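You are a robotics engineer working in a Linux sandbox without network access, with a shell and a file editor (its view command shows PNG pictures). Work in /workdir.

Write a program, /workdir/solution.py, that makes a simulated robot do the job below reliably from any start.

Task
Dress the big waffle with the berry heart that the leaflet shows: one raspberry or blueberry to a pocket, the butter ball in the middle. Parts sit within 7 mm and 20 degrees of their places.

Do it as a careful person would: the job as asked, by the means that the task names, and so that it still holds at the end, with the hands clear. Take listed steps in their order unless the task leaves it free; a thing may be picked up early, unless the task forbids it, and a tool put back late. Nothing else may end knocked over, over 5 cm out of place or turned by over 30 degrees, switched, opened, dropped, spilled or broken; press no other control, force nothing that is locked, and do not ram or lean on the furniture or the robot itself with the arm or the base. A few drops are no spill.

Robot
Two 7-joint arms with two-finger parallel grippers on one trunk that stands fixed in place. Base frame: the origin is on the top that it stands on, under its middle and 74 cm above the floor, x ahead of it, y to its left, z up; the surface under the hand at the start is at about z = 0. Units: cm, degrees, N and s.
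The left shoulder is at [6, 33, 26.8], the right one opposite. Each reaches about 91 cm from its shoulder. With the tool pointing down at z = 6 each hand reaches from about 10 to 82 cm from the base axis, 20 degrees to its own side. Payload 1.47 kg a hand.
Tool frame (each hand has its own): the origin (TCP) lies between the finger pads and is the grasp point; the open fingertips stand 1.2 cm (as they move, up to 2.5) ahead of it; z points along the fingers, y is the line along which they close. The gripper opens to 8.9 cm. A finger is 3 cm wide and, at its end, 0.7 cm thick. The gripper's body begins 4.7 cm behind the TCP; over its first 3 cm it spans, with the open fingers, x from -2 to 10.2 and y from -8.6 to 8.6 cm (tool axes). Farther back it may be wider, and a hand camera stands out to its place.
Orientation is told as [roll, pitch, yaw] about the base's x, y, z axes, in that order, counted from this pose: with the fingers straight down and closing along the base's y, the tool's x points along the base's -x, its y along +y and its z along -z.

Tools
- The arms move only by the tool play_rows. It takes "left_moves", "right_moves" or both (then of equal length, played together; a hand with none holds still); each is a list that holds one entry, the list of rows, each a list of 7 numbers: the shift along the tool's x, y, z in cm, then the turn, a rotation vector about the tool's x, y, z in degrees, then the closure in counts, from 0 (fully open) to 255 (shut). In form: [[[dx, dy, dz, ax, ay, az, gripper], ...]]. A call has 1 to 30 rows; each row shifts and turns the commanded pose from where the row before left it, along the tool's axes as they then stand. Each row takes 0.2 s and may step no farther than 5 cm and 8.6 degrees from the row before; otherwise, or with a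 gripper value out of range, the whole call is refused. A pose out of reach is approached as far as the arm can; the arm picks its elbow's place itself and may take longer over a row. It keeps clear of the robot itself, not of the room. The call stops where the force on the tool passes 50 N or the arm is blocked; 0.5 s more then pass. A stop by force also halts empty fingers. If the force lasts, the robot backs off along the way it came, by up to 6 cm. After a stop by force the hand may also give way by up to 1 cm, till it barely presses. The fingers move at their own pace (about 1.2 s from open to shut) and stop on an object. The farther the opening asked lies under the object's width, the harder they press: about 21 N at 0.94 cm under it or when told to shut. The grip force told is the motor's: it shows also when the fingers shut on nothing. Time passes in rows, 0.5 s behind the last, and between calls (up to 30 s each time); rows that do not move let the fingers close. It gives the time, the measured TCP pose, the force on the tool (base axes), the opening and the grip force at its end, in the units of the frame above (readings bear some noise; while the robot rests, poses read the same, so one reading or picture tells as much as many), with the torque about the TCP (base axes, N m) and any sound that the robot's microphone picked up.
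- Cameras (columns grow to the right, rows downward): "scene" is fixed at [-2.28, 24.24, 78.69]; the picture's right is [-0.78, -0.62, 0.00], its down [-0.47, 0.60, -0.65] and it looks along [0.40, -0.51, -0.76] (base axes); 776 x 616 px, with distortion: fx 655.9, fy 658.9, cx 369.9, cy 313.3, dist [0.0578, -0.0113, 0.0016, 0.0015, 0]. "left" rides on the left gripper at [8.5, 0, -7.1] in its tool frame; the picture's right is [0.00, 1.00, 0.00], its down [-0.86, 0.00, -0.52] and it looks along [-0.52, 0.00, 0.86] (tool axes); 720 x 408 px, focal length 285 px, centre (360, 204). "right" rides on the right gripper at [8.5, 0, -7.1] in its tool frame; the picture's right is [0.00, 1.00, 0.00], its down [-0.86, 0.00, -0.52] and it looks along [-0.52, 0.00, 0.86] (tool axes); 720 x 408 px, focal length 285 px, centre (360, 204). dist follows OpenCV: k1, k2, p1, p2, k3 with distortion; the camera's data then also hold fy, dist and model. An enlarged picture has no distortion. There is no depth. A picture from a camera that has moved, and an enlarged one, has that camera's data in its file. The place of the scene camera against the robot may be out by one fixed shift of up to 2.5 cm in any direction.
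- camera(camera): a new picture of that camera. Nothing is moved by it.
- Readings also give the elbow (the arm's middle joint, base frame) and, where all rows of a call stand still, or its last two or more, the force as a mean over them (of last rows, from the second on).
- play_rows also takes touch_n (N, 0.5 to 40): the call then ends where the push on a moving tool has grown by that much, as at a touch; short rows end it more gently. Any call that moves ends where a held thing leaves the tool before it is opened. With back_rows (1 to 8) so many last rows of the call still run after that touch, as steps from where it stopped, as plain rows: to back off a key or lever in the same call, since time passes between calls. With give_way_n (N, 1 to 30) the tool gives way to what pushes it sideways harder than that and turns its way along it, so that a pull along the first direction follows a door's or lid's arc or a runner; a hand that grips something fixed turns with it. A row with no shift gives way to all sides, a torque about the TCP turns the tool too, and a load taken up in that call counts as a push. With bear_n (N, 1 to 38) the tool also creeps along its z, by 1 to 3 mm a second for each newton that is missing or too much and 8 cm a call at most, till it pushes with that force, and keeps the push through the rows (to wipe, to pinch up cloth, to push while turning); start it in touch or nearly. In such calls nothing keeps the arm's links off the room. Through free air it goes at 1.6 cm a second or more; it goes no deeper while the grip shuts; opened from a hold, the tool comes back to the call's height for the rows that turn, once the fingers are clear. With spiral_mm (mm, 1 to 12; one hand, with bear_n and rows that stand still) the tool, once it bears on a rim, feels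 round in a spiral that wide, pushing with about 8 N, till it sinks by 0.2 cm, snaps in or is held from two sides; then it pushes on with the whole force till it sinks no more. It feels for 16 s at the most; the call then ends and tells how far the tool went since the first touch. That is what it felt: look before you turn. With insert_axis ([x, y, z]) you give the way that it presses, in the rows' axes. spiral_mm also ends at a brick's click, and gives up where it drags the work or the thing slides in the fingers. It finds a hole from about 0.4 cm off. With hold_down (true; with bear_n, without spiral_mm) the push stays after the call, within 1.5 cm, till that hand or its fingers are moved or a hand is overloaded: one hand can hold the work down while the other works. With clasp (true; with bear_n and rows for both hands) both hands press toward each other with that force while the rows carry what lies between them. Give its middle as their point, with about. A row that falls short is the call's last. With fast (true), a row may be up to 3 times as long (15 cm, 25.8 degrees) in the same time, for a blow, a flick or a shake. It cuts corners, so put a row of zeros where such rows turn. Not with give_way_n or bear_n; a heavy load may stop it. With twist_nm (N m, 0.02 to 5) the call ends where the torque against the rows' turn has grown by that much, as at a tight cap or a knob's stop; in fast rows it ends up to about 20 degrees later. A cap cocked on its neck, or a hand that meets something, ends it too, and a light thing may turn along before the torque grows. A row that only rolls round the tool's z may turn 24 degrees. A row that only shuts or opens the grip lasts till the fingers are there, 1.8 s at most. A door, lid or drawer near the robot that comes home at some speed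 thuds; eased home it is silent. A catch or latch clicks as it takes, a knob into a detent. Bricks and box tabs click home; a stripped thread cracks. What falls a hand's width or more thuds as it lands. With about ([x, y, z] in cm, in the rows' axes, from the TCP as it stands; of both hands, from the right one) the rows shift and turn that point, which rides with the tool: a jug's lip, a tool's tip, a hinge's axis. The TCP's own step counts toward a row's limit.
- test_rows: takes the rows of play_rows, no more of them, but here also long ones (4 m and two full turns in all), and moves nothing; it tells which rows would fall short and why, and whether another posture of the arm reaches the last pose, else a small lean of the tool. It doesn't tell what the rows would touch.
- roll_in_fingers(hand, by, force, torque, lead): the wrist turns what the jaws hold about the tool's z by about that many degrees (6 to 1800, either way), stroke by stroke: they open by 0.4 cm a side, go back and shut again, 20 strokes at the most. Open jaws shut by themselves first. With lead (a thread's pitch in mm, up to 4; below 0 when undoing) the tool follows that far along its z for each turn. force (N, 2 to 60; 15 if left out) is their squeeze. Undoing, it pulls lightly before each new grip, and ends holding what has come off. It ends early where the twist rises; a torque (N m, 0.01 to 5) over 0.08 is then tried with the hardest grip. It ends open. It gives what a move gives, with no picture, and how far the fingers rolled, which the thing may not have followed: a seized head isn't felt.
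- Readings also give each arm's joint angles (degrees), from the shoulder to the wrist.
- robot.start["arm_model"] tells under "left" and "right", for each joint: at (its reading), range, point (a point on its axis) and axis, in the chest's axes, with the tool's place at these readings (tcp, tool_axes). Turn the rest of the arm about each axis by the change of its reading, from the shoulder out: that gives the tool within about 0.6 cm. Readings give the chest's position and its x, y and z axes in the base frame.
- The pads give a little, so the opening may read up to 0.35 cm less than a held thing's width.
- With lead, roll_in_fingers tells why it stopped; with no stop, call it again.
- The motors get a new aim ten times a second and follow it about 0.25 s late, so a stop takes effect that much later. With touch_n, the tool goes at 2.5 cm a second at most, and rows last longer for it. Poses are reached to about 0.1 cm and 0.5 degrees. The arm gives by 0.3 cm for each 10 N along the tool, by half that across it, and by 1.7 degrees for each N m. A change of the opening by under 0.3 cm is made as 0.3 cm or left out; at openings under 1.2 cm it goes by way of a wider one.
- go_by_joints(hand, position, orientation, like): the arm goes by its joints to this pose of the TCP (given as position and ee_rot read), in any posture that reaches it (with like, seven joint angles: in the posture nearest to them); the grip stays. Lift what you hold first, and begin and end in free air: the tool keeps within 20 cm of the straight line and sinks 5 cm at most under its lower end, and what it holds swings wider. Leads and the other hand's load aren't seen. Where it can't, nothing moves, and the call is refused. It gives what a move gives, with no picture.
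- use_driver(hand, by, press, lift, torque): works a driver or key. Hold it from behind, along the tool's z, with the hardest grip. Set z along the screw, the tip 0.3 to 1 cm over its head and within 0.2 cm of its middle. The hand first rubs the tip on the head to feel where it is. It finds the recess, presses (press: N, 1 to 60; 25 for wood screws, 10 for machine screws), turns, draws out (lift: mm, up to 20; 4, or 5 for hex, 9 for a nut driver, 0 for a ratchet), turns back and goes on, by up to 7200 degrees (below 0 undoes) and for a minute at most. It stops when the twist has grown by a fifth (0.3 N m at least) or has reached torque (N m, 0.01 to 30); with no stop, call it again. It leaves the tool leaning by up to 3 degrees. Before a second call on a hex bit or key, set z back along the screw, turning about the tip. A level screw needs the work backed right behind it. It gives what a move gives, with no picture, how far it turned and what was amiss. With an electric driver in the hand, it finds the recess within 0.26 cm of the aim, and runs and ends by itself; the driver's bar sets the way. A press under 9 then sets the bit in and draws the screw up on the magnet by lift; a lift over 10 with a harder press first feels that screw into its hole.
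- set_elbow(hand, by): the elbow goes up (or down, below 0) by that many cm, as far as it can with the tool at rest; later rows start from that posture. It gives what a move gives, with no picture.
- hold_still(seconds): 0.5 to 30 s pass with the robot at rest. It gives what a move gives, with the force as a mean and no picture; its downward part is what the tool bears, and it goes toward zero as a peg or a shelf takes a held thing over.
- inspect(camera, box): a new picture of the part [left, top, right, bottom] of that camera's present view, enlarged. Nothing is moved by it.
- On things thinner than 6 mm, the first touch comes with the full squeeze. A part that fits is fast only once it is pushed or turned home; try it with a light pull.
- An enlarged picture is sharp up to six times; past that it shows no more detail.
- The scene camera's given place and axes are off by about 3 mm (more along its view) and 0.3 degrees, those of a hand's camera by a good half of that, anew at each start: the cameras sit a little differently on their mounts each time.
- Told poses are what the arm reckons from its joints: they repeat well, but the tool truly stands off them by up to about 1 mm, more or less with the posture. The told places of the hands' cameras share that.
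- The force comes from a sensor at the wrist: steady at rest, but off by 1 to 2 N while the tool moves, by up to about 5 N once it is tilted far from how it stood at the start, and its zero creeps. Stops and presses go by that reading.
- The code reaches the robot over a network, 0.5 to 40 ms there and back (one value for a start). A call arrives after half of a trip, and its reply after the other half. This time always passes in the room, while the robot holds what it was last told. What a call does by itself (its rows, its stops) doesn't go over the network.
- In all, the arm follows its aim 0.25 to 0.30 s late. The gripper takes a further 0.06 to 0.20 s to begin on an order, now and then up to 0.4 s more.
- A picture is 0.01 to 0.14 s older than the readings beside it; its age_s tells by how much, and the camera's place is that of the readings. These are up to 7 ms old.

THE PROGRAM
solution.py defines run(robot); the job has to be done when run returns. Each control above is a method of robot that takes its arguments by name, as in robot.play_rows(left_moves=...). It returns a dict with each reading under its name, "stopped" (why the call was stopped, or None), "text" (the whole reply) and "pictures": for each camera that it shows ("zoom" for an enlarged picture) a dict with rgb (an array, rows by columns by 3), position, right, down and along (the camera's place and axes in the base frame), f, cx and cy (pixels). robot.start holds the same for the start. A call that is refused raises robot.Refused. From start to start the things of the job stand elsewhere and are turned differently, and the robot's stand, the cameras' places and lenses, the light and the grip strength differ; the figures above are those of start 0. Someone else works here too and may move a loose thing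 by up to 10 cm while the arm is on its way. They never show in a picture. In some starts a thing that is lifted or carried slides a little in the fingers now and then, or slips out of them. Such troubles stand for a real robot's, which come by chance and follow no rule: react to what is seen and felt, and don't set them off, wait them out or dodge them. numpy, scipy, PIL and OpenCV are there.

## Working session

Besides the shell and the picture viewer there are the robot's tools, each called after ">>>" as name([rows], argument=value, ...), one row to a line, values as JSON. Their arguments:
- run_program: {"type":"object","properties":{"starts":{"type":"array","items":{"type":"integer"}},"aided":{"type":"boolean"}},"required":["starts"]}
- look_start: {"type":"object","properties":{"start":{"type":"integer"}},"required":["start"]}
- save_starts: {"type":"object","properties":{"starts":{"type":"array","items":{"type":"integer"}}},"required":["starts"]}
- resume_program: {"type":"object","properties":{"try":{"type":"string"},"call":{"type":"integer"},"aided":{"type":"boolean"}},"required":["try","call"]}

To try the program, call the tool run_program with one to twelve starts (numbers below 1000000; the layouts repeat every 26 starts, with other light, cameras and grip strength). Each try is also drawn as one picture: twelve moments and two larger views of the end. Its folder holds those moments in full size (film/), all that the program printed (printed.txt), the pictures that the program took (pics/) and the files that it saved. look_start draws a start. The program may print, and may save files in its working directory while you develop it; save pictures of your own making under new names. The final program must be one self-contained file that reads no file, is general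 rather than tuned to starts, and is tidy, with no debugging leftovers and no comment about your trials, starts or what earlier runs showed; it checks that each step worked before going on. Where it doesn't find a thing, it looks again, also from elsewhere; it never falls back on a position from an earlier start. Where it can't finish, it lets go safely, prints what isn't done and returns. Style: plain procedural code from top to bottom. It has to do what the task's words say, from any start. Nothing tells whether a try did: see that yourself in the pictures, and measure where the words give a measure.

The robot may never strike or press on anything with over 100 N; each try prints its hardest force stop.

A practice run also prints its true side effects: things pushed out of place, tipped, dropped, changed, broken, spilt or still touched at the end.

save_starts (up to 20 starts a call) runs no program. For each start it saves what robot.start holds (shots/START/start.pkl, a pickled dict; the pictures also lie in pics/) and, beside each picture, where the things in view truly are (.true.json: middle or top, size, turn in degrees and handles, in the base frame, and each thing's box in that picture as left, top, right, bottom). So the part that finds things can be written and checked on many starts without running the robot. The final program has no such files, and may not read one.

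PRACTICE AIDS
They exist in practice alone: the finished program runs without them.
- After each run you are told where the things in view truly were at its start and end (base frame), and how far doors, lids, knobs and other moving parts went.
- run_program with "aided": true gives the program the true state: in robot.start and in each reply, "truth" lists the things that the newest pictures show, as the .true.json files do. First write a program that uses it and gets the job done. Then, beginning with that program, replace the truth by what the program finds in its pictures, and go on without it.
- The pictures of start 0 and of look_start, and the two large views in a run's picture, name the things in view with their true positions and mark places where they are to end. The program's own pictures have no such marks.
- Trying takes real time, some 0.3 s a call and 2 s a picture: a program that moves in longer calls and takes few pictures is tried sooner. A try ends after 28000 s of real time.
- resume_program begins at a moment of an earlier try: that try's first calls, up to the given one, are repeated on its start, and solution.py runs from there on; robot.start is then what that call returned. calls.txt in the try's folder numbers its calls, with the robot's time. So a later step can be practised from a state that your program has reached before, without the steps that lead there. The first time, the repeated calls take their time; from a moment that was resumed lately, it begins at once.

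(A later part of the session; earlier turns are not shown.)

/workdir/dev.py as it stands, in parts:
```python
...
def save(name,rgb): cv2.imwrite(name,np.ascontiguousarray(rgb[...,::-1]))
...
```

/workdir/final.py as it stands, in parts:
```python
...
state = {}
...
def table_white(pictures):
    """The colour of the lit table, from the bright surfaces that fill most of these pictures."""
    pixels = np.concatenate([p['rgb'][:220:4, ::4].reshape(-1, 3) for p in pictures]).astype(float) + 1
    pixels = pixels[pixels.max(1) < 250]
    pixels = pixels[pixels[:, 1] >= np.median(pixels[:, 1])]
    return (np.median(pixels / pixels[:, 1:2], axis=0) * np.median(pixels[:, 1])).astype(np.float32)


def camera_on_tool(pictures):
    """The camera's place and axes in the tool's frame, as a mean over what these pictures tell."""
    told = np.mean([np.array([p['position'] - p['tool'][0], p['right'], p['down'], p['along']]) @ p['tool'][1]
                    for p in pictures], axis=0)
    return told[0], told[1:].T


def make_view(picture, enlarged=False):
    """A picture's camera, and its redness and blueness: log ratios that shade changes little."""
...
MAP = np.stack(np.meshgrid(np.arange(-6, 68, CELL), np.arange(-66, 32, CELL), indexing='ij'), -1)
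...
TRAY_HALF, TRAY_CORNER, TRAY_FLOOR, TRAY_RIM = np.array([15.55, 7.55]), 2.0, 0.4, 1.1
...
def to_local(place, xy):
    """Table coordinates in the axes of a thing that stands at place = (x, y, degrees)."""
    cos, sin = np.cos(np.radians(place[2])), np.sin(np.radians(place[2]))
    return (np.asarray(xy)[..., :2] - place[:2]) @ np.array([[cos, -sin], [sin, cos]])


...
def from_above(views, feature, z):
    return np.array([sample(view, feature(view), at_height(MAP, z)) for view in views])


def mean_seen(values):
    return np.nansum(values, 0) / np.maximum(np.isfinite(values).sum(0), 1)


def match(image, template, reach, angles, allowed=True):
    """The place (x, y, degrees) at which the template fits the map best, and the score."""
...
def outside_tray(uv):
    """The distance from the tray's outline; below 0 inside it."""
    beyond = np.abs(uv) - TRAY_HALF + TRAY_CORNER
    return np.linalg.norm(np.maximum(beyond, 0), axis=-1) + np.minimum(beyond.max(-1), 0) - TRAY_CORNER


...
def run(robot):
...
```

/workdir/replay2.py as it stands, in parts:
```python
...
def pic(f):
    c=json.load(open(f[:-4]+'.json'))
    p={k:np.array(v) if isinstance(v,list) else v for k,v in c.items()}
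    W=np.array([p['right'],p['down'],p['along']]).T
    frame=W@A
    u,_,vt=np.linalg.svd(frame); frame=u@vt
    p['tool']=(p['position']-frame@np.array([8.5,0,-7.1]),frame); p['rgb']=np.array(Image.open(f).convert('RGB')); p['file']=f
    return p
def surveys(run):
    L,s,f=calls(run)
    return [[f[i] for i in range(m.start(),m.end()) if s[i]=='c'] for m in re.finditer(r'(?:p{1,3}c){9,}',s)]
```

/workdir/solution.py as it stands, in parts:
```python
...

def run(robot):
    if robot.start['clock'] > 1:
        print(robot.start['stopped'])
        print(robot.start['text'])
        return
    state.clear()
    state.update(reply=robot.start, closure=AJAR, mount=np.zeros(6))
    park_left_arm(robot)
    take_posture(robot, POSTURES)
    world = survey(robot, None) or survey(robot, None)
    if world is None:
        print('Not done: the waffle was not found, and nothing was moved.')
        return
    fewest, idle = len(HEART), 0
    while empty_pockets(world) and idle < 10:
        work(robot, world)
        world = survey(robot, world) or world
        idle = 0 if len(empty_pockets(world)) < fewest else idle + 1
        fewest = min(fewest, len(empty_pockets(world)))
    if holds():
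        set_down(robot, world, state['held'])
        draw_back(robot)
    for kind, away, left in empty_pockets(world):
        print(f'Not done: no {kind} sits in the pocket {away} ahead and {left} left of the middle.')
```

>>> resume_program(try="079_start375", call=34)

```text
start 375: the program ran to its end; ended at 52 s after 0 calls; force stops 0; side effects: none; picture: runs/080_start375/film.png
truly, at the start (base frame, cm): raspberry middle [25.5, -6.1, 1.4], turned -11.0 degrees; raspberry middle [39.1, -6.4, 1.4], turned -116.0 degrees; raspberry middle [40.3, -2.7, 1.4], turned -2.0 degrees; blueberry middle [26.6, -1.5, 1.2], turned 93.0 degrees; raspberry middle [13.2, -3.1, 1.0], turned 128.0 degrees; blueberry middle [44.9, -2.7, 1.2], turned -54.0 degrees; raspberry middle [14.7, -24.1, 1.0], turned 4.0 degrees; raspberry middle [9.2, -20.4, 1.0], turned -98.0 degrees; blueberry middle [36.6, -21.2, 0.8], turned 80.0 degrees; butter ball middle [40.4, -12.7, 1.3], turned -100.0 degrees; blueberry middle [14.9, -30.8, 0.8], turned 30.0 degrees; raspberry middle [19.8, -3.0, 1.4], turned 39.0 degrees; raspberry middle [0.4, -16.2, 1.0], turned -41.0 degrees; blueberry middle [29.4, -17.9, 0.8], turned -1.0 degrees; raspberry middle [46.5, -25.7, 1.0], turned 26.0 degrees; raspberry middle [40.7, -18.9, 1.0], turned -89.0 degrees
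truly, at the end (base frame, cm): raspberry middle [25.5, -6.1, 1.4], turned -11.0 degrees; raspberry middle [39.1, -6.4, 1.4], turned -116.0 degrees; raspberry middle [40.3, -2.7, 1.4], turned -2.0 degrees; blueberry middle [26.6, -1.5, 1.2], turned 93.0 degrees; raspberry middle [13.2, -3.1, 1.0], turned 128.0 degrees; blueberry middle [44.9, -2.7, 1.2], turned -54.0 degrees; raspberry middle [14.7, -24.1, 1.0], turned 4.0 degrees; raspberry middle [9.2, -20.4, 1.0], turned -98.0 degrees; blueberry middle [36.6, -21.2, 0.8], turned 80.0 degrees; butter ball middle [40.4, -12.7, 1.3], turned -100.0 degrees; blueberry middle [14.9, -30.8, 0.8], turned 30.0 degrees; raspberry middle [19.8, -3.0, 1.4], turned 39.0 degrees; raspberry middle [0.4, -16.2, 1.0], turned -41.0 degrees; blueberry middle [29.4, -17.9, 0.8], turned -1.0 degrees; raspberry middle [46.5, -25.7, 1.0], turned 26.0 degrees; raspberry middle [40.7, -18.9, 1.0], turned -89.0 degrees
None
clock: 52.2
left_position: [46.02, 41.88, 37.4]
left_ee_rot: [-0.2, 0.2, 50.2]
left_force: [0.2, 0.1, 0.1]
left_wrist_torque: [-0.03, 0.03, -0.02]
left_opening: 8.88
left_grip_force: 0.0
left_joint angles: [6.1, -13.2, -16.1, 106.2, -3.4, 86.6, -139.2]
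left_elbow: [4.4, 34.6, 56.51]
right_position: [40.52, -12.81, 5.13]
right_ee_rot: [-0.1, 0.0, -29.7]
right_force: [-0.1, -0.3, 0.3]
right_wrist_torque: [0.04, -0.02, 0.0]
right_opening: 2.91
right_grip_force: 0.1
right_joint angles: [4.3, 33.3, 36.0, 110.1, 153.0, -45.4, 85.0]
right_elbow: [25.3, -28.48, 49.0]
right joints allow a turn about the tool's z of: [110.0, -300.0]
chest position: [-0.0, -0.02, 26.81]
chest axes: [[1.0, 0.0, 0.0], [0.0, 1.0, 0.0], [0.0, 0.0, 1.0]]
```

>>> resume_program(try="079_start375", call=35)

```text
start 375: the program ran to its end; ended at 55 s after 0 calls; force stops 0; side effects: heart dish is still touched; picture: runs/081_start375/film.png
truly, at the start (base frame, cm): raspberry middle [25.5, -6.1, 1.4], turned -11.0 degrees; raspberry middle [39.1, -6.4, 1.4], turned -116.0 degrees; raspberry middle [40.3, -2.7, 1.4], turned -2.0 degrees; blueberry middle [26.6, -1.5, 1.2], turned 93.0 degrees; raspberry middle [13.2, -3.1, 1.0], turned 128.0 degrees; blueberry middle [44.9, -2.7, 1.2], turned -54.0 degrees; raspberry middle [14.7, -24.1, 1.0], turned 4.0 degrees; raspberry middle [9.2, -20.4, 1.0], turned -98.0 degrees; blueberry middle [36.6, -21.2, 0.8], turned 80.0 degrees; butter ball middle [40.4, -12.7, 1.3], turned -100.0 degrees; blueberry middle [14.9, -30.8, 0.8], turned 30.0 degrees; raspberry middle [19.8, -3.0, 1.4], turned 39.0 degrees; raspberry middle [0.4, -16.2, 1.0], turned -41.0 degrees; blueberry middle [29.4, -17.9, 0.8], turned -1.0 degrees; raspberry middle [46.5, -25.7, 1.0], turned 26.0 degrees; raspberry middle [40.7, -18.9, 1.0], turned -89.0 degrees
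truly, at the end (base frame, cm): raspberry middle [25.5, -6.1, 1.4], turned -11.0 degrees; raspberry middle [39.1, -6.4, 1.4], turned -116.0 degrees; raspberry middle [40.3, -2.7, 1.4], turned -2.0 degrees; blueberry middle [26.6, -1.5, 1.2], turned 93.0 degrees; raspberry middle [13.2, -3.1, 1.0], turned 128.0 degrees; blueberry middle [44.9, -2.7, 1.2], turned -54.0 degrees; raspberry middle [14.7, -24.1, 1.0], turned 4.0 degrees; raspberry middle [9.2, -20.4, 1.0], turned -98.0 degrees; blueberry middle [36.6, -21.2, 0.8], turned 80.0 degrees; butter ball middle [40.4, -12.7, 1.3], turned -100.0 degrees; blueberry middle [14.9, -30.8, 0.8], turned 30.0 degrees; raspberry middle [19.8, -3.0, 1.4], turned 39.0 degrees; raspberry middle [0.4, -16.2, 1.0], turned -41.0 degrees; blueberry middle [29.4, -17.9, 0.8], turned -1.0 degrees; raspberry middle [46.5, -25.7, 1.0], turned 26.0 degrees; raspberry middle [40.7, -18.9, 1.0], turned -89.0 degrees
stopped in row 10 (right hand): the force on the tool changed by as much as was asked; the commanded pose now lies on the row's line, as far along as the tool got
clock: 54.7
left_position: [46.02, 41.88, 37.4]
left_ee_rot: [-0.2, 0.2, 50.2]
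left_force: [0.0, 0.1, 0.1]
left_wrist_torque: [-0.01, 0.01, -0.01]
left_opening: 8.88
left_grip_force: 0.0
left_joint angles: [6.1, -13.2, -16.1, 106.2, -3.4, 86.6, -139.2]
left_elbow: [4.4, 34.6, 56.51]
right_position: [40.55, -12.78, 3.59]
right_ee_rot: [-0.2, -0.1, -29.7]
right_force: [-0.1, -0.4, 1.1]
right_wrist_torque: [0.0, -0.01, 0.0]
right_opening: 2.91
right_grip_force: 0.1
right_joint angles: [5.4, 34.9, 34.8, 110.3, 151.6, -43.7, 86.2]
right_elbow: [25.9, -28.08, 48.4]
right joints allow a turn about the tool's z of: [110.0, -290.0]
chest position: [-0.0, -0.02, 26.81]
chest axes: [[1.0, 0.0, 0.0], [0.0, 1.0, 0.0], [0.0, 0.0, 1.0]]
stopped in row 10 (right hand): the force on the tool changed by as much as was asked; the commanded pose now lies on the row's line, as far along as the tool got
```

>>> resume_program(try="079_start375", call=96)

```text
start 375: the program ran to its end; ended at 133 s after 0 calls; force stops 0; side effects: heart dish is still touched; picture: runs/082_start375/film.png
truly, at the start (base frame, cm): raspberry middle [25.5, -6.1, 1.4], turned -11.0 degrees; raspberry middle [39.1, -6.4, 1.4], turned -116.0 degrees; raspberry middle [40.3, -2.7, 1.4], turned -2.0 degrees; blueberry middle [26.6, -1.5, 1.2], turned 93.0 degrees; raspberry middle [13.2, -3.1, 1.0], turned 128.0 degrees; blueberry middle [44.9, -2.7, 1.2], turned -54.0 degrees; raspberry middle [14.7, -24.1, 1.0], turned 4.0 degrees; raspberry middle [9.2, -20.4, 1.0], turned -98.0 degrees; blueberry middle [36.6, -21.2, 0.8], turned 80.0 degrees; butter ball middle [40.4, -12.7, 1.3], turned -100.0 degrees; blueberry middle [14.9, -30.8, 0.8], turned 30.0 degrees; raspberry middle [19.8, -3.0, 1.4], turned 39.0 degrees; raspberry middle [0.4, -16.2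, 1.0], turned -41.0 degrees; blueberry middle [29.4, -17.9, 0.8], turned -1.0 degrees; raspberry middle [46.5, -25.7, 1.0], turned 26.0 degrees; raspberry middle [40.7, -18.9, 1.0], turned -89.0 degrees
truly, at the end (base frame, cm): raspberry middle [25.5, -6.1, 1.4], turned -11.0 degrees; raspberry middle [39.1, -6.4, 1.4], turned -116.0 degrees; raspberry middle [40.3, -2.7, 1.4], turned -2.0 degrees; blueberry middle [26.6, -1.5, 1.2], turned 93.0 degrees; raspberry middle [13.2, -3.1, 1.0], turned 128.0 degrees; blueberry middle [44.9, -2.7, 1.2], turned -54.0 degrees; raspberry middle [14.7, -24.1, 1.0], turned 4.0 degrees; raspberry middle [9.2, -20.4, 1.0], turned -98.0 degrees; blueberry middle [36.6, -21.2, 0.8], turned 80.0 degrees; butter ball middle [40.4, -12.7, 1.3], turned -100.0 degrees; blueberry middle [14.9, -30.8, 0.8], turned 30.0 degrees; raspberry middle [19.8, -3.0, 1.4], turned 39.0 degrees; raspberry middle [0.4, -16.2, 1.0], turned -41.0 degrees; blueberry middle [29.4, -17.9, 0.8], turned -1.0 degrees; raspberry middle [46.5, -25.7, 1.0], turned 26.0 degrees; raspberry middle [40.7, -18.9, 1.0], turned -89.0 degrees
None
clock: 133.4
left_position: [46.0, 41.88, 37.39]
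left_ee_rot: [-0.2, 0.2, 50.2]
left_force: [0.0, -0.1, 0.0]
left_wrist_torque: [0.01, 0.01, -0.01]
left_opening: 8.88
left_grip_force: 0.0
left_joint angles: [6.1, -13.2, -16.2, 106.2, -3.4, 86.6, -139.2]
left_elbow: [4.4, 34.6, 56.51]
right_position: [40.36, -12.68, 3.19]
right_ee_rot: [0.0, -0.1, 90.6]
right_force: [0.1, 0.2, 0.5]
right_wrist_torque: [0.01, 0.02, 0.0]
right_opening: 2.91
right_grip_force: 0.1
right_joint angles: [-11.7, 46.5, 60.3, 114.3, 127.4, -52.2, -13.3]
right_elbow: [29.5, -33.18, 45.1]
right joints allow a turn about the tool's z of: [230.0, -180.0]
chest position: [-0.0, -0.02, 26.81]
chest axes: [[1.0, 0.0, 0.0], [0.0, 1.0, 0.0], [0.0, 0.0, 1.0]]
```

>>> resume_program(try="079_start375", call=158)

```text
start 375: the program ran to its end; ended at 211 s after 0 calls; force stops 0; side effects: heart dish is still touched; picture: runs/083_start375/film.png
truly, at the start (base frame, cm): raspberry middle [25.5, -6.1, 1.4], turned -11.0 degrees; raspberry middle [39.1, -6.4, 1.4], turned -116.0 degrees; raspberry middle [40.3, -2.7, 1.4], turned -2.0 degrees; blueberry middle [26.6, -1.5, 1.2], turned 93.0 degrees; raspberry middle [13.2, -3.1, 1.0], turned 128.0 degrees; blueberry middle [44.9, -2.7, 1.2], turned -54.0 degrees; raspberry middle [14.7, -24.1, 1.0], turned 4.0 degrees; raspberry middle [9.2, -20.4, 1.0], turned -98.0 degrees; blueberry middle [36.6, -21.2, 0.8], turned 80.0 degrees; butter ball middle [40.4, -12.7, 1.3], turned -100.0 degrees; blueberry middle [14.9, -30.8, 0.8], turned 30.0 degrees; raspberry middle [19.8, -3.0, 1.4], turned 39.0 degrees; raspberry middle [0.4, -16.2, 1.0], turned -41.0 degrees; blueberry middle [29.4, -17.9, 0.8], turned -1.0 degrees; raspberry middle [46.5, -25.7, 1.0], turned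 26.0 degrees; raspberry middle [40.7, -18.9, 1.0], turned -89.0 degrees
truly, at the end (base frame, cm): raspberry middle [25.5, -6.1, 1.4], turned -11.0 degrees; raspberry middle [39.1, -6.4, 1.4], turned -116.0 degrees; raspberry middle [40.3, -2.7, 1.4], turned -2.0 degrees; blueberry middle [26.6, -1.5, 1.2], turned 92.0 degrees; raspberry middle [13.2, -3.1, 1.0], turned 128.0 degrees; blueberry middle [44.9, -2.7, 1.2], turned -54.0 degrees; raspberry middle [14.7, -24.1, 1.0], turned 4.0 degrees; raspberry middle [9.2, -20.4, 1.0], turned -98.0 degrees; blueberry middle [36.6, -21.2, 0.8], turned 80.0 degrees; butter ball middle [30.9, -36.1, 3.3], turned -97.0 degrees; blueberry middle [26.6, -12.3, 1.2], turned -40.0 degrees; raspberry middle [19.8, -3.0, 1.4], turned 39.0 degrees; raspberry middle [0.4, -16.2, 1.0], turned -41.0 degrees; blueberry middle [30.9, -33.1, 3.2], turned 119.0 degrees; raspberry middle [40.7, -18.9, 1.0], turned -89.0 degrees; fruit dish middle [32.8, -7.1, 0.6], turned -90.0 degrees
stopped in row 9 (right hand): the force on the tool changed by as much as was asked; the commanded pose now lies on the row's line, as far along as the tool got
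clock: 211.2
left_position: [46.01, 41.89, 37.37]
left_ee_rot: [-0.2, 0.2, 50.2]
left_force: [0.6, 0.0, 0.2]
left_wrist_torque: [0.0, 0.1, -0.01]
left_opening: 8.88
left_grip_force: 0.0
left_joint angles: [6.1, -13.2, -16.2, 106.2, -3.4, 86.5, -139.2]
left_elbow: [4.4, 34.6, 56.51]
right_position: [26.54, -12.32, 3.59]
right_ee_rot: [-0.2, 0.0, -29.6]
right_force: [-0.4, -0.3, 1.0]
right_wrist_torque: [0.01, -0.02, -0.01]
right_opening: 2.96
right_grip_force: 0.2
right_joint angles: [-6.8, 26.8, 64.6, 138.2, 138.0, -37.6, 120.4]
right_elbow: [21.7, -30.08, 51.9]
right joints allow a turn about the tool's z of: [90.0, -320.0]
chest position: [-0.0, -0.02, 26.81]
chest axes: [[1.0, 0.0, 0.0], [0.0, 1.0, 0.0], [0.0, 0.0, 1.0]]
stopped in row 9 (right hand): the force on the tool changed by as much as was asked; the commanded pose now lies on the row's line, as far along as the tool got
```

```bash
cd /workdir && cp bak2/final_v2.py solution.py && cmp solution.py bak2/final_v2.py && echo RESTORED; nproc; cat > t40.py <<'EOF'
import sys, glob, pickle
from replay2 import *
import final as F
from multiprocessing import Pool
def tray_score(views):
    def template(uv):
        distance = outside_tray(uv)
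        return np.where(np.abs(distance) < 1.2, -np.tanh(distance / 0.1), 0)
    cool = np.fmax.reduce(from_above(views, lambda v: v['blue'] - v['red'], TRAY_RIM - 0.2))
    raw=cool.copy()
    cool = np.clip(cool - 0.05, -0.05, 0.05) / 0.05
    place, _ = match(cool, template, 19, range(-90, 90, 4))
    place, score = match(cool, template, 19, place[2] + np.arange(-3, 3.1, 0.75))
    d=outside_tray(to_local(place,MAP))
    return place, score, np.nanmedian(raw[(d<-0.3)&(d>-1.2)]), np.nanmedian(raw[(d>0.3)&(d<1.2)])
def one(run):
    cv2.setNumThreads(1)
    out=[]
    try: S=surveys(run)
    except Exception as e: return [f'{run} {e!r}']
    for k,fs in enumerate(S[:2]):
        P=[pic(f) for f in fs[:9]]
        if k==0:
            state.clear(); state.update(mount=np.zeros(6), white=table_white(P), camera=camera_on_tool(P))
        V=[make_view(p) for p in P]
        pl,sc,i,o=tray_score(V)
        out.append(f'{run[5:]} s{k} {pl} score {sc:.2f} in {i:.3f} out {o:.3f} white {state["white"]}')
    return out
if __name__=='__main__':
    runs=sorted(sum([glob.glob(f'runs/{p}_*') for p in sys.argv[1:]],[]))
    with Pool(4) as p:
        for o in p.imap(one,runs):
            print(o[0], '|', o[1].split('score')[1][:6] if len(o)>1 else '')
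EOF
cmp final.py bak2/final_v2.py; timeout 550 python3 t40.py 070 073 079
```

```text
RESTORED
2
070_start338 s0 [ 37.6 -12.2  -0.5] score 0.67 in 0.079 out 0.006 white [202.1 187.  162.9] |  0.68 
070_start339 s0 [33.2  -7.   -0.25] score 0.52 in 0.087 out 0.014 white [212.64 191.   162.03] |  0.54 
070_start340 s0 [38.  -2.  -0.5] score 0.56 in 0.086 out 0.011 white [182.69 167.   138.99] |  0.57 
070_start341 s0 [37.8  -2.   -0.25] score 0.59 in 0.087 out 0.009 white [174.32 163.   131.22] |  0.59 
070_start345 s0 [38.   -1.8   0.25] score 0.54 in 0.094 out 0.016 white [219.87 201.   165.59] |  0.52 
070_start350 s0 [ 37.6  -12.    -0.25] score 0.63 in 0.091 out 0.012 white [214.17 207.   173.  ] |  0.60 
070_start351 s0 [32.6 -7.   0.5] score 0.67 in 0.092 out 0.010 white [172.47 160.   139.76] |  0.67 
070_start352 s0 [ 38.   -12.2   -1.25] score 0.56 in 0.080 out 0.011 white [208.25 192.   167.49] |  0.58 
070_start354 s0 [38.   8.  -0.5] score 0.68 in 0.088 out 0.012 white [209.81 192.   160.79] |  0.69 
070_start355 s0 [37.8  8.  -0.5] score 0.61 in 0.082 out 0.009 white [200.9  193.   166.92] |  0.60 
070_start356 s0 [37.8  7.8 -0.5] score 0.68 in 0.094 out 0.009 white [216.04 200.   168.  ] |  0.69 
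070_start363 s0 [37.6 -2.2 -0.5] score 0.67 in 0.084 out 0.007 white [175.88 173.   148.82] |  0.68 
073_start342 s0 [ 37.8 -12.2  -0.5] score 0.59 in 0.087 out 0.013 white [215.65 191.   160.16] |  0.57 
073_start343 s0 [ 38.  -12.    0.5] score 0.58 in 0.087 out 0.016 white [168.29 163.   143.94] |  0.59 
073_start344 s0 [ 32.6 -12.2   0.5] score 0.48 in 0.091 out 0.017 white [205.75 185.   153.04] |  0.50 
073_start346 s0 [32.6 -7.   0.5] score 0.62 in 0.088 out 0.012 white [182.9 167.  141.9] |  0.65 
073_start347 s0 [32.8 -7.   0.5] score 0.65 in 0.093 out 0.013 white [154.25 148.   127.12] |  0.66 
073_start348 s0 [ 37.8 -12.2   0.5] score 0.54 in 0.085 out 0.014 white [193.52 183.   161.17] |  0.59 
073_start349 s0 [33.  -7.   0.5] score 0.64 in 0.087 out 0.012 white [192.97 179.   155.31] |  0.66 
073_start353 s0 [ 38.  -12.2   0.5] score 0.68 in 0.089 out 0.011 white [174.69 157.   131.88] |  0.69 
073_start357 s0 [ 37.8 -11.8   0.5] score 0.63 in 0.078 out 0.003 white [197.54 175.   147.19] |  0.65 
073_start358 s0 [ 37.6 -12.   -0.5] score 0.60 in 0.080 out 0.008 white [201.49 192.   166.05] |  0.60 
073_start359 s0 [ 37.8  -12.4   -0.25] score 0.71 in 0.085 out 0.010 white [180.7  168.   142.46] |  0.71 
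073_start361 s0 [37.8 -6.8  0.5] score 0.55 in 0.085 out 0.015 white [203.5  196.   167.69] |  0.57 
079_start364 s0 [ 37.6 -12.    0.5] score 0.59 in 0.082 out 0.014 white [180.88 170.   145.95] |  0.60 
079_start365 s0 [32.6 -7.2  0.5] score 0.62 in 0.081 out 0.008 white [205.35 189.   160.3 ] |  0.63 
079_start366 s0 [37.6  -2.   -0.25] score 0.62 in 0.086 out 0.009 white [190.31 179.   152.44] |  0.66 
079_start367 s0 [37.4 -2.  -0.5] score 0.55 in 0.089 out 0.016 white [175.73 170.   142.95] |  0.55 
079_start368 s0 [ 37.8  -11.8   -0.25] score 0.55 in 0.094 out 0.021 white [172.58 169.   151.84] |  0.55 
079_start369 s0 [ 38.  -12.2   0.5] score 0.63 in 0.091 out 0.015 white [212.07 185.   155.32] |  0.54 
079_start370 s0 [ 32.8 -12.2   0.5] score 0.64 in 0.086 out 0.009 white [186.12 171.   144.56] |  0.63 
079_start371 s0 [37.8 -2.   0.5] score 0.68 in 0.086 out 0.005 white [182.23 166.   140.16] |  0.68 
079_start372 s0 [32.8  -7.    0.25] score 0.63 in 0.078 out 0.005 white [181.31 167.   135.13] |  0.63 
079_start373 s0 [33.  -7.2  0.5] score 0.66 in 0.083 out 0.007 white [194.93 180.   153.33] |  0.67 
079_start374 s0 [ 38.  -12.2   0.5] score 0.60 in 0.084 out 0.010 white [192.89 176.   145.27] |  0.68 
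079_start375 s0 [33.   -6.8   0.25] score 0.26 in 0.161 out 0.085 white [196.23 182.   154.07] |  0.25 
```

```bash
cd /workdir && cat > t41.py <<'EOF'
from replay2 import *
import sys
rows=[]
for run in ['runs/079_start375','runs/073_start349']:
    fs=surveys(run)[0][:9]
    P=[pic(f) for f in fs]
    state.clear(); state.update(mount=np.zeros(6), white=table_white(P), camera=camera_on_tool(P))
    print(run,state['white'])
    for p in P:
        w=table_white([p]); print('   ',w, np.log(w[2]/w[0]).round(3), p['rgb'].mean((0,1)).round(0))
    V=[make_view(p) for p in P]
    ims=[cv2.resize(p['rgb'],(400,227)) for p in P]
    if run.endswith('375'):
        Image.fromarray(np.vstack([np.hstack(ims[i:i+3]) for i in (0,3,6)])).save('v375.png')
    c=from_above(V, lambda v: v['blue'] - v['red'], TRAY_RIM - 0.2)
    for name,m in (('max',np.fmax.reduce(c)),):
        rows.append(np.clip((np.nan_to_num(m,nan=-1)+0.1)/0.35,0,1)[::-1,::-1])
Image.fromarray((np.hstack(rows)*255).astype(np.uint8)).save('c375.png')
EOF
python3 t41.py
```

```text
runs/079_start375 [196.23 182.   154.07]
    [195.76 180.   149.  ] -0.273 [162. 149. 124.]
    [167.77 152.   124.03] -0.302 [159. 145. 121.]
    [200.42 187.   160.79] -0.22 [150. 138. 119.]
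    [198.55 184.   155.11] -0.247 [179. 170. 151.]
    [210.29 195.   165.7 ] -0.238 [154. 141. 119.]
    [161.67 150.   127.23] -0.24 [141. 129. 107.]
    [162.79 147.   118.95] -0.314 [165. 153. 130.]
    [179.13 163.   134.05] -0.29 [156. 145. 127.]
    [225.67 211.   181.13] -0.22 [163. 150. 126.]
runs/073_start349 [192.97 179.   155.31]
    [204.9 190.  165.3] -0.215 [134. 119.  96.]
    [195.03 183.   160.96] -0.192 [121. 107.  86.]
    [221.07 207.   182.28] -0.193 [127. 114.  96.]
    [214.34 198.   170.75] -0.227 [138. 126. 106.]
    [170.43 157.   135.09] -0.232 [113. 100.  83.]
    [153.3  141.   120.86] -0.238 [115. 102.  84.]
    [186.53 173.   149.84] -0.219 [125. 110.  90.]
    [203.57 190.   166.25] -0.203 [122. 108.  90.]
    [184.86 171.   147.98] -0.223 [131. 117.  97.]
```

View /workdir/v375.png

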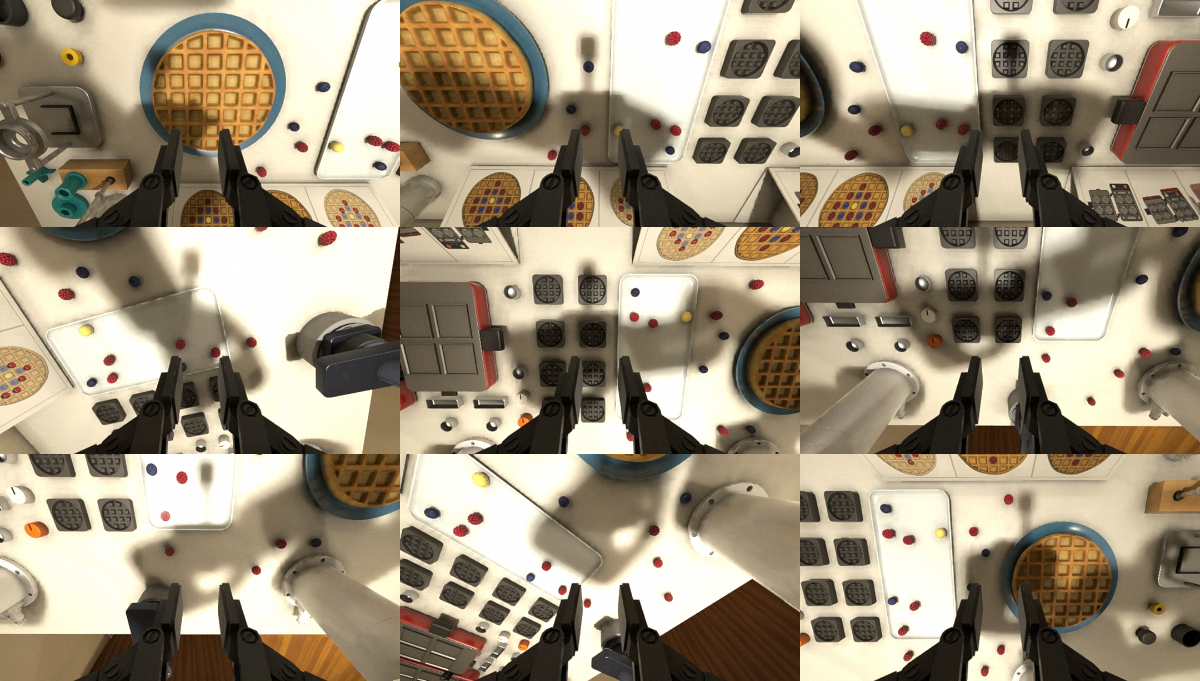

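View /workdir/c375.png

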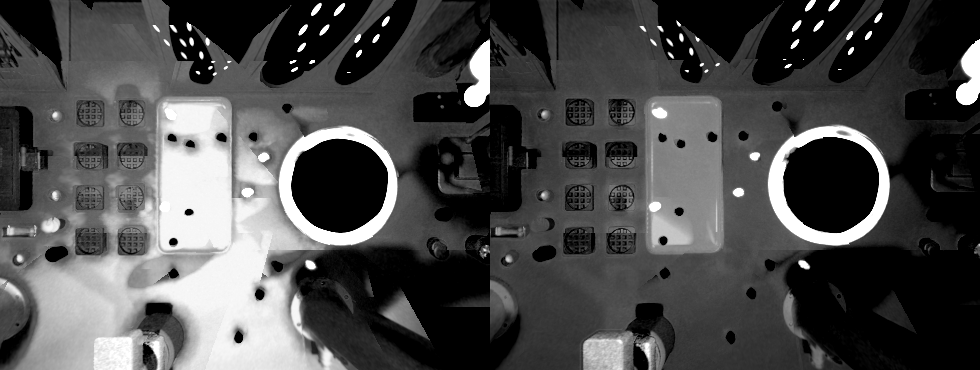

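```bash
cd /workdir && cat t33.py; echo; awk '$2>630 && $2<672' runs/079_start371/calls.txt | tr '\n' ';'; echo; echo; awk '$2>240 && $2<275' runs/079_start365/calls.txt | tr '\n' ';'; echo; ls -d runs/07[4-6]*; for d in runs/07[4-6]*; do echo == $d; head -c 1500 $d/printed.txt; done
```

```text
import sys
from replay2 import *
for r in sorted(glob.glob('runs/%s*'%sys.argv[1])):
    L,s,f=calls(r)
    M=list(re.finditer(r'(?:p{1,3}c){9,}',s))
    print(r[-3:],'surveys',[m.group().count('c') for m in M],'printed',repr(open(r+'/printed.txt').read()[:200]))
    for m in M[1:-1]: print('     before survey at t',L[m.start()][1],re.sub('t{4,}',lambda k:'T%d'%len(k.group()),s[:m.start()])[-34:])

562 630.9 s play_rows;563 631.9 s play_rows;564 633.4 s play_rows;565 634.4 s play_rows;566 634.4 s camera;567 634.8 s test_rows;568 634.9 s test_rows;569 638.4 s play_rows;570 638.4 s camera;571 638.5 s test_rows;572 641.0 s play_rows;573 644.0 s play_rows;574 645.2 s play_rows;575 646.1 s play_rows;576 646.9 s play_rows;577 648.7 s play_rows;578 648.7 s test_rows;579 651.9 s play_rows;580 654.6 s play_rows;581 657.9 s play_rows;582 659.5 s play_rows;583 660.5 s play_rows;584 661.4 s play_rows;585 662.6 s play_rows;586 664.2 s play_rows;587 665.7 s go_by_joints;588 667.5 s play_rows;589 667.5 s camera;590 669.5 s play_rows;591 669.5 s camera;592 671.5 s play_rows;593 671.5 s camera;

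187 240.6 s play_rows;188 241.7 s play_rows;189 242.7 s play_rows;190 243.4 s play_rows;191 245.4 s play_rows;192 245.4 s test_rows;193 251.8 s play_rows;194 251.8 s camera;195 251.8 s inspect;196 253.8 s play_rows;197 256.7 s play_rows;198 257.7 s play_rows;199 259.2 s play_rows;200 260.2 s play_rows;201 260.2 s camera;202 260.6 s test_rows;203 260.6 s test_rows;204 260.6 s test_rows;205 260.6 s test_rows;206 260.7 s test_rows;207 260.7 s test_rows;208 266.6 s play_rows;209 267.4 s play_rows;210 268.3 s play_rows;211 269.5 s play_rows;212 271.1 s play_rows;213 272.3 s go_by_joints;214 273.1 s play_rows;215 274.9 s play_rows;
runs/074_start358
runs/075_start358
runs/076_start358
== runs/074_start358
110.1 1.73 0.7 [13.99, -13.9, 2.95] [0.1, 0.2, 0.3] None
[]
111.1 1.63 0.1
112.1 1.63 0.1
113.1 1.63 0.0
== runs/075_start358
214 207 [(108.6, 1.73, 0.0), (109.5, 1.6, 3.1, None), (110.5, 1.6, 3.3), (111.6, 1.6, 3.4)]
== runs/076_start358
214 209 [(108.6, 1.73, 0.0), (109.5, 1.6, 3.1, None), (110.5, 1.6, 3.3), (111.6, 1.6, 3.4)]
```

```bash
cd /workdir && python3 - <<'EOF'
s=open('bak2/final_v2.py').read()
s=s.replace("def run(robot):\n    state.clear()\n","def run(robot):\n    if robot.start['clock'] > 1:\n        print(robot.start['stopped'])\n        print('\\n'.join(l for l in robot.start['text'].splitlines() if not l.startswith(('left', 'chest'))))\n        return\n    state.clear()\n")
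open('probe_text.py','w').write(s)
EOF
cp probe_text.py solution.py; diff solution.py bak2/final_v2.py; cat mk.sh; grep -n "find_tray" -r p*.py
```

```text
1035,1038d1034
<     if robot.start['clock'] > 1:
<         print(robot.start['stopped'])
<         print('\n'.join(l for l in robot.start['text'].splitlines() if not l.startswith(('left', 'chest'))))
<         return
#!/bin/bash
cat p1_motion.py p2_vision.py p2b_axis.py p3_plan.py p4_job.py > final.py
if [ "$1" = final ]; then cp final.py solution.py; else cat final.py dbg.py > solution.py; fi
python3 -m py_compile solution.py && wc -l solution.py
p2_vision.py:269:def find_tray(views):
p4_job.py:65:    world = {'waffle': find_waffle(views), 'tray': find_tray(views),
probe_text.py:430:def find_tray(views):
probe_text.py:784:    world = {'waffle': find_waffle(views), 'tray': find_tray(views),
```

>>> resume_program(try="079_start371", call=581)

```text
start 371: the program ran to its end; ended at 658 s after 0 calls; force stops 0; side effects: heart raspberry is still touched; picture: runs/084_start371/film.png
truly, at the start (base frame, cm): raspberry middle [50.6, 2.7, 1.4], turned -97.0 degrees; raspberry middle [11.1, 5.2, 1.0], turned -126.0 degrees; raspberry middle [13.9, -22.8, 1.0], turned -35.0 degrees; blueberry middle [20.6, -21.8, 0.8], turned -83.0 degrees; raspberry middle [19.2, -26.6, 1.0], turned -96.0 degrees; blueberry middle [23.5, -5.0, 1.2], turned -39.0 degrees; raspberry middle [43.8, -13.6, 1.0], turned -158.0 degrees; raspberry middle [4.1, -20.8, 1.0], turned -134.0 degrees; blueberry middle [50.2, -7.0, 1.2], turned 73.0 degrees; butter ball middle [6.4, -10.8, 0.9], turned 106.0 degrees; blueberry middle [22.7, -16.5, 0.8], turned -148.0 degrees; raspberry middle [15.3, 3.6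, 1.0], turned 18.0 degrees; raspberry middle [10.2, -8.1, 1.0], turned 179.0 degrees; blueberry middle [28.9, 3.1, 1.2], turned 101.0 degrees; raspberry middle [37.4, -14.1, 1.0], turned 90.0 degrees; raspberry middle [46.2, 2.2, 1.4], turned 9.0 degrees
truly, at the end (base frame, cm): raspberry middle [16.6, -6.2, 2.0], turned -93.0 degrees; raspberry middle [35.9, -36.4, 3.4], turned -107.0 degrees; raspberry middle [41.3, -33.7, 3.4], turned -11.0 degrees; blueberry middle [35.8, -28.4, 3.2], turned -144.0 degrees; raspberry middle [38.6, -31.0, 3.4], turned -67.0 degrees; blueberry middle [38.7, -28.3, 3.2], turned -35.0 degrees; raspberry middle [33.3, -28.3, 3.4], turned -128.0 degrees; raspberry middle [38.5, -25.6, 3.4], turned -125.0 degrees; blueberry middle [33.2, -31.0, 3.2], turned 135.0 degrees; butter ball middle [35.9, -31.0, 3.3], turned 161.0 degrees; blueberry middle [35.8, -33.6, 3.2], turned -26.0 degrees; raspberry middle [35.9, -25.5, 3.4], turned 49.0 degrees; raspberry middle [41.3, -28.3, 3.4], turned 180.0 degrees; blueberry middle [38.4, -33.6, 3.2], turned 9.0 degrees; raspberry middle [38.5, -36.4, 3.4], turned -151.0 degrees; raspberry middle [33.2, -33.7, 3.4], turned 8.0 degrees
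None
clock: 657.9
right_position: [15.91, -6.96, 4.13]
right_ee_rot: [0.1, -23.9, 48.2]
right_force: [0.0, -0.4, 0.2]
right_wrist_torque: [0.04, 0.0, 0.0]
right_opening: 1.71
right_grip_force: 2.5
right_joint angles: [-64.3, 4.6, 165.7, 175.1, 75.0, -20.7, 156.4]
right_elbow: [6.0, -30.01, 56.4]
right joints allow a turn about the tool's z of: [10.0, 0.0]
```

>>> resume_program(try="079_start365", call=208)

```text
start 365: the program ran to its end; ended at 267 s after 0 calls; force stops 0; side effects: none; picture: runs/085_start365/film.png
truly, at the start (base frame, cm): raspberry middle [26.3, -6.1, 1.4], turned -29.0 degrees; raspberry middle [34.1, -19.9, 1.0], turned 109.0 degrees; raspberry middle [13.8, -24.1, 1.0], turned -50.0 degrees; blueberry middle [25.1, -21.0, 0.8], turned -120.0 degrees; raspberry middle [2.0, -11.6, 1.0], turned -39.0 degrees; blueberry middle [12.3, -12.0, 0.8], turned 36.0 degrees; raspberry middle [6.6, 5.0, 1.0], turned 113.0 degrees; raspberry middle [46.4, -6.0, 1.4], turned 143.0 degrees; blueberry middle [11.0, -5.4, 0.8], turned 28.0 degrees; butter ball middle [41.2, -1.3, 1.3], turned 117.0 degrees; blueberry middle [41.9, -10.1, 1.2], turned 123.0 degrees; raspberry middle [22.1, -11.6, 1.4], turned -90.0 degrees; raspberry middle [47.0, -9.9, 1.4], turned -52.0 degrees; blueberry middle [34.2, -10.8, 1.2], turned -43.0 degrees; raspberry middle [46.3, -18.6, 1.0], turned 160.0 degrees; raspberry middle [46.5, -22.6, 1.0], turned 122.0 degrees
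truly, at the end (base frame, cm): raspberry middle [26.3, -6.1, 1.4], turned -29.0 degrees; raspberry middle [34.1, -19.9, 1.0], turned 109.0 degrees; raspberry middle [13.8, -24.1, 1.0], turned -50.0 degrees; blueberry middle [30.7, -38.7, 3.2], turned -180.0 degrees; raspberry middle [2.0, -11.6, 1.0], turned -39.0 degrees; raspberry middle [6.6, 5.0, 1.0], turned 113.0 degrees; raspberry middle [46.4, -6.0, 1.4], turned 143.0 degrees; butter ball middle [30.8, -35.9, 3.3], turned 117.0 degrees; blueberry middle [28.1, -35.9, 3.2], turned -47.0 degrees; raspberry middle [22.1, -11.6, 1.4], turned -90.0 degrees; raspberry middle [47.0, -9.9, 1.4], turned -52.0 degrees; raspberry middle [46.3, -18.6, 1.0], turned 160.0 degrees; raspberry middle [46.5, -22.6, 1.0], turned 122.0 degrees; big waffle middle [30.8, -36.0, 1.9], turned -90.0 degrees; breakfast plate middle [30.8, -36.0, 0.8], turned -90.0 degrees; fruit dish middle [32.8, -7.1, 0.6], turned -90.0 degrees
None
clock: 266.6
right_position: [18.59, -23.89, 9.72]
right_ee_rot: [0.0, 29.2, 10.6]
right_force: [0.2, -0.2, -0.1]
right_wrist_torque: [0.05, 0.02, -0.02]
right_opening: 2.96
right_grip_force: 0.0
right_joint angles: [-31.0, 21.8, 62.5, 141.4, 170.6, -56.3, 31.0]
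right_elbow: [19.6, -35.79, 53.1]
right hand out of reach, approached as far as the arm can: row 25 (row 25: the arm would meet the robot's body; short by 0.5 cm and 7.0 degrees)
right joints allow a turn about the tool's z of: [150.0, 0.0]
```

```bash
cd /workdir && cp bak2/final_v2.py solution.py && cmp solution.py bak2/final_v2.py && echo RESTORED; ls runs | tail -8; sed -n 262,285p p2_vision.py; sed -n 56,112p p4_job.py
```

```text
RESTORED
079_start374
079_start375
080_start375
081_start375
082_start375
083_start375
084_start371
085_start365

def outside_tray(uv):
    """The distance from the tray's outline; below 0 inside it."""
    beyond = np.abs(uv) - TRAY_HALF + TRAY_CORNER
    return np.linalg.norm(np.maximum(beyond, 0), axis=-1) + np.minimum(beyond.max(-1), 0) - TRAY_CORNER


def find_tray(views):
    """The tray is a cooler white than the table."""
    def template(uv):
        distance = outside_tray(uv)
        return np.where(np.abs(distance) < 1.2, -np.tanh(distance / 0.1), 0)

    cool = np.fmax.reduce(from_above(views, lambda v: v['blue'] - v['red'], TRAY_RIM - 0.2))
    cool = np.clip(cool - 0.05, -0.05, 0.05) / 0.05
    place, _ = match(cool, template, 19, range(-90, 90, 4))
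    place, score = match(cool, template, 19, place[2] + np.arange(-3, 3.1, 0.75))
    return place if score > 0.3 else None


def find_leaflet(views, waffle):
    """The leaflet's foot shows as a long, thin, dark line behind the waffle."""
    def dark_line(light):
        return np.clip(np.minimum(np.roll(light, 3, 0), np.roll(light, -3, 0)) / light - 1, 0, 0.15) / 0.15
    return at_height(MAP[::3, ::3][taken[::3, ::3] > 0], 1.4)


def understand(pictures):
    """What these pictures show: the parts, the waffle, the tray, the leaflet and the clutter."""
    first = 'calibrated' not in state
    if first:
        state.update(white=table_white(pictures), camera=camera_on_tool(pictures))
    views = [make_view(picture) for picture in pictures]
    world = {'waffle': find_waffle(views), 'tray': find_tray(views),
             'parts': [part for kind in KINDS for part in triangulate(views, kind)]}
    if world['waffle'] is None:
        return None
    if first:
        state.update(mount=find_mount_error(world, views), calibrated=True)
        return understand(pictures)
    for part in world['parts']:
        pocket = tuple(np.rint(to_local(world['waffle'], part['at']) / PITCH).astype(int).tolist())
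        if np.linalg.norm(part['at'] - pocket_place(world, pocket, part['kind'])) < 0.6 and np.hypot(*pocket) < 3.3:
            part['pocket'] = pocket
            part['at'][2] = pocket_place(world, pocket, part['kind'])[2]
        elif abs(part['at'][2] - standing_height(world, part)) < 0.45:
            part['at'][2] = standing_height(world, part)
    world['leaflet'] = find_leaflet(views, world['waffle'])
    world['clutter'] = find_clutter(world, views)
    return world


def missing(world):
    kinds = [part['kind'] for part in world['parts']]
    return [kind for kind in KINDS if kinds.count(kind) < sum(entry[0] == kind for entry in HEART)]


def survey(robot, before):
    """Looks over the whole table. Parts that are still where they were keep their list of missed picks."""
    if before is not None:
        draw_back(robot)
    if not holds():
        state.pop('held', None)
        set_jaws(robot, AJAR)
    pictures = []
    for lookouts in (LOOKOUTS, MORE_LOOKOUTS):
        pictures += pictures_from(robot, lookouts)
        world = understand(pictures)
        if world is not None:
            world['parts'] += [state['held']] if holds() else []
            if not missing(world):
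                break
    for part in world['parts'] if world and before else []:
        part['misses'] = [yaw for old in before['parts'] if np.linalg.norm(old['at'] - part['at']) < 0.4
                          for yaw in old['misses']]
    return world


# ---------------------------------------------------------------- handling
def holds():
    return 'held' in state and state['reply']['right_grip_force'] > 0.45
```

```bash
cd /workdir && cat > t42.py <<'EOF'
import sys, glob
from replay2 import *
from multiprocessing import Pool
def template(uv):
    distance = outside_tray(uv)
    return np.where(np.abs(distance) < 1.2, -np.tanh(distance / 0.1), 0)
def fit(img):
    place, _ = match(img, template, 19, range(-90, 90, 4))
    return match(img, template, 19, place[2] + np.arange(-3, 3.1, 0.75))
def unclipped(v):
    return np.where(v['rgb'].max(2) < 250, v['blue'] - v['red'], np.nan)
def old(V):
    cool = np.fmax.reduce(from_above(V, lambda v: v['blue'] - v['red'], TRAY_RIM - 0.2))
    return np.clip(cool - 0.05, -0.05, 0.05) / 0.05
def A(V):
    cool = np.fmax.reduce(from_above(V, unclipped, TRAY_RIM - 0.2))
    return np.clip(cool - 0.05, -0.05, 0.05) / 0.05
def hp(c):
    c=np.clip(c,-0.1,0.3)
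    weight, total = (cv2.GaussianBlur(a, (0, 0), 6) for a in (np.isfinite(c) * 1.0, np.nan_to_num(c)))
    return np.clip((c - total / np.maximum(weight, 1e-6))/0.02,-1,1)
def C(V):
    return mean_seen(np.array([hp(c) for c in from_above(V, lambda v: v['blue'] - v['red'], TRAY_RIM - 0.2)]))
def D(V):
    return hp(np.fmax.reduce(from_above(V, lambda v: v['blue'] - v['red'], TRAY_RIM - 0.2)))
M=dict(old=old,A=A,C=C,D=D)
T=np.array([(x,y) for x in (32.8,37.8) for y in (-12.1,-7.1,-2.1,7.9)])
def one(a):
    run,gain=a
    cv2.setNumThreads(1)
    P=[pic(f) for f in surveys(run)[0][:9]]
    for p in P: p['rgb']=np.clip(p['rgb']*gain,0,255).astype(np.uint8)
    state.clear(); state.update(mount=np.zeros(6), white=table_white(P), camera=camera_on_tool(P))
    V=[make_view(p) for p in P]
    s=f'{run[-3:]} x{gain} clip {np.mean([(p["rgb"][:220].max(2)>=250).mean() for p in P]):.2f}'
    for k,m in M.items():
        pl,sc=fit(m(V)); s+=f' | {k} {sc:.2f} e{np.linalg.norm(T-pl[:2],axis=1).min():.1f} a{pl[2]:5.1f}'
    return s
if __name__=='__main__':
    runs=['runs/079_start375','runs/073_start344','runs/070_start339','runs/070_start356','runs/079_start368','runs/073_start347']
    with Pool(2) as p:
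        for o in p.imap(one,[(r,g) for r in runs for g in (0.6,1.0,1.3,1.6)]): print(o)
EOF
timeout 560 python3 t42.py
```

```text
375 x0.6 clip 0.00 | old 0.38 e0.4 a -0.5 | A 0.38 e0.4 a -0.5 | C 0.36 e0.2 a  0.2 | D 0.42 e0.7 a -0.5
375 x1.0 clip 0.29 | old 0.26 e0.4 a  0.2 | A 0.52 e0.1 a  0.5 | C 0.41 e0.2 a  0.2 | D 0.43 e0.7 a  0.2
375 x1.3 clip 0.50 | old 0.26 e40.8 a-33.2 | A 0.27 e1.2 a -0.5 | C 0.24 e16.5 a  0.2 | D 0.32 e3.3 a-90.0
375 x1.6 clip 0.59 | old 0.27 e41.2 a-30.0 | A 0.26 e3.6 a -0.5 | C 0.29 e16.5 a -0.2 | D 0.27 e41.0 a-31.5
344 x0.6 clip 0.00 | old 0.50 e0.2 a  0.5 | A 0.50 e0.2 a  0.5 | C 0.30 e0.2 a  0.5 | D 0.40 e0.4 a  1.2
344 x1.0 clip 0.03 | old 0.48 e0.2 a  0.5 | A 0.49 e0.2 a  1.2 | C 0.30 e0.4 a  1.2 | D 0.39 e0.4 a  1.2
344 x1.3 clip 0.35 | old 0.28 e27.7 a-83.8 | A 0.30 e5.1 a-91.5 | C 0.29 e0.5 a -0.2 | D 0.36 e0.7 a  0.5
344 x1.6 clip 0.49 | old 0.26 e31.5 a-90.0 | A 0.25 e4.2 a  1.2 | C 0.24 e28.2 a-24.5 | D 0.31 e9.0 a -2.0
339 x0.6 clip 0.00 | old 0.53 e0.4 a -0.2 | A 0.53 e0.4 a -0.2 | C 0.34 e0.6 a  0.5 | D 0.53 e0.6 a  0.5
339 x1.0 clip 0.07 | old 0.52 e0.4 a -0.2 | A 0.57 e0.1 a  0.5 | C 0.34 e0.6 a  0.5 | D 0.53 e0.6 a  0.5
339 x1.3 clip 0.41 | old 0.27 e31.5 a-90.0 | A 0.26 e4.6 a-90.8 | C 0.23 e36.0 a-86.8 | D 0.30 e36.2 a-86.0
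339 x1.6 clip 0.52 | old 0.28 e41.9 a-32.5 | A 0.31 e0.5 a  0.5 | C 0.23 e13.3 a -2.0 | D 0.30 e16.3 a -1.2
356 x0.6 clip 0.00 | old 0.68 e0.1 a -0.5 | A 0.68 e0.1 a -0.5 | C 0.53 e0.2 a -0.2 | D 0.54 e0.3 a  0.5
356 x1.0 clip 0.05 | old 0.68 e0.1 a -0.5 | A 0.63 e0.1 a -0.5 | C 0.53 e0.2 a -0.2 | D 0.54 e0.3 a  0.5
356 x1.3 clip 0.42 | old 0.38 e29.6 a-88.5 | A 0.29 e29.4 a-87.5 | C 0.34 e29.6 a-88.5 | D 0.36 e0.2 a -0.2
356 x1.6 clip 0.55 | old 0.35 e29.6 a-88.5 | A 0.25 e33.9 a-88.2 | C 0.39 e29.5 a-88.5 | D 0.39 e29.7 a-88.5
368 x0.6 clip 0.00 | old 0.56 e0.3 a -0.2 | A 0.56 e0.3 a -0.2 | C 0.42 e0.3 a  0.2 | D 0.58 e0.4 a  0.5
368 x1.0 clip 0.00 | old 0.55 e0.3 a -0.2 | A 0.55 e0.3 a -0.2 | C 0.42 e0.3 a  0.2 | D 0.57 e0.4 a  0.5
368 x1.3 clip 0.08 | old 0.53 e0.3 a -0.2 | A 0.55 e0.3 a  0.5 | C 0.42 e0.3 a  0.2 | D 0.55 e0.5 a -0.5
368 x1.6 clip 0.37 | old 0.42 e30.0 a-90.0 | A 0.28 e4.3 a 88.2 | C 0.37 e29.8 a-90.0 | D 0.41 e30.0 a-89.2
347 x0.6 clip 0.00 | old 0.65 e0.1 a  0.5 | A 0.65 e0.1 a  0.5 | C 0.45 e0.1 a  0.5 | D 0.64 e0.1 a  0.5
347 x1.0 clip 0.00 | old 0.65 e0.1 a  0.5 | A 0.65 e0.1 a  0.5 | C 0.45 e0.1 a  0.5 | D 0.64 e0.1 a  0.5
347 x1.3 clip 0.02 | old 0.64 e0.1 a  0.5 | A 0.63 e0.1 a  0.5 | C 0.45 e0.1 a  0.5 | D 0.63 e0.1 a  0.5
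347 x1.6 clip 0.21 | old 0.32 e0.4 a  0.2 | A 0.45 e0.1 a  0.5 | C 0.40 e0.2 a  0.5 | D 0.55 e0.4 a  0.2
```

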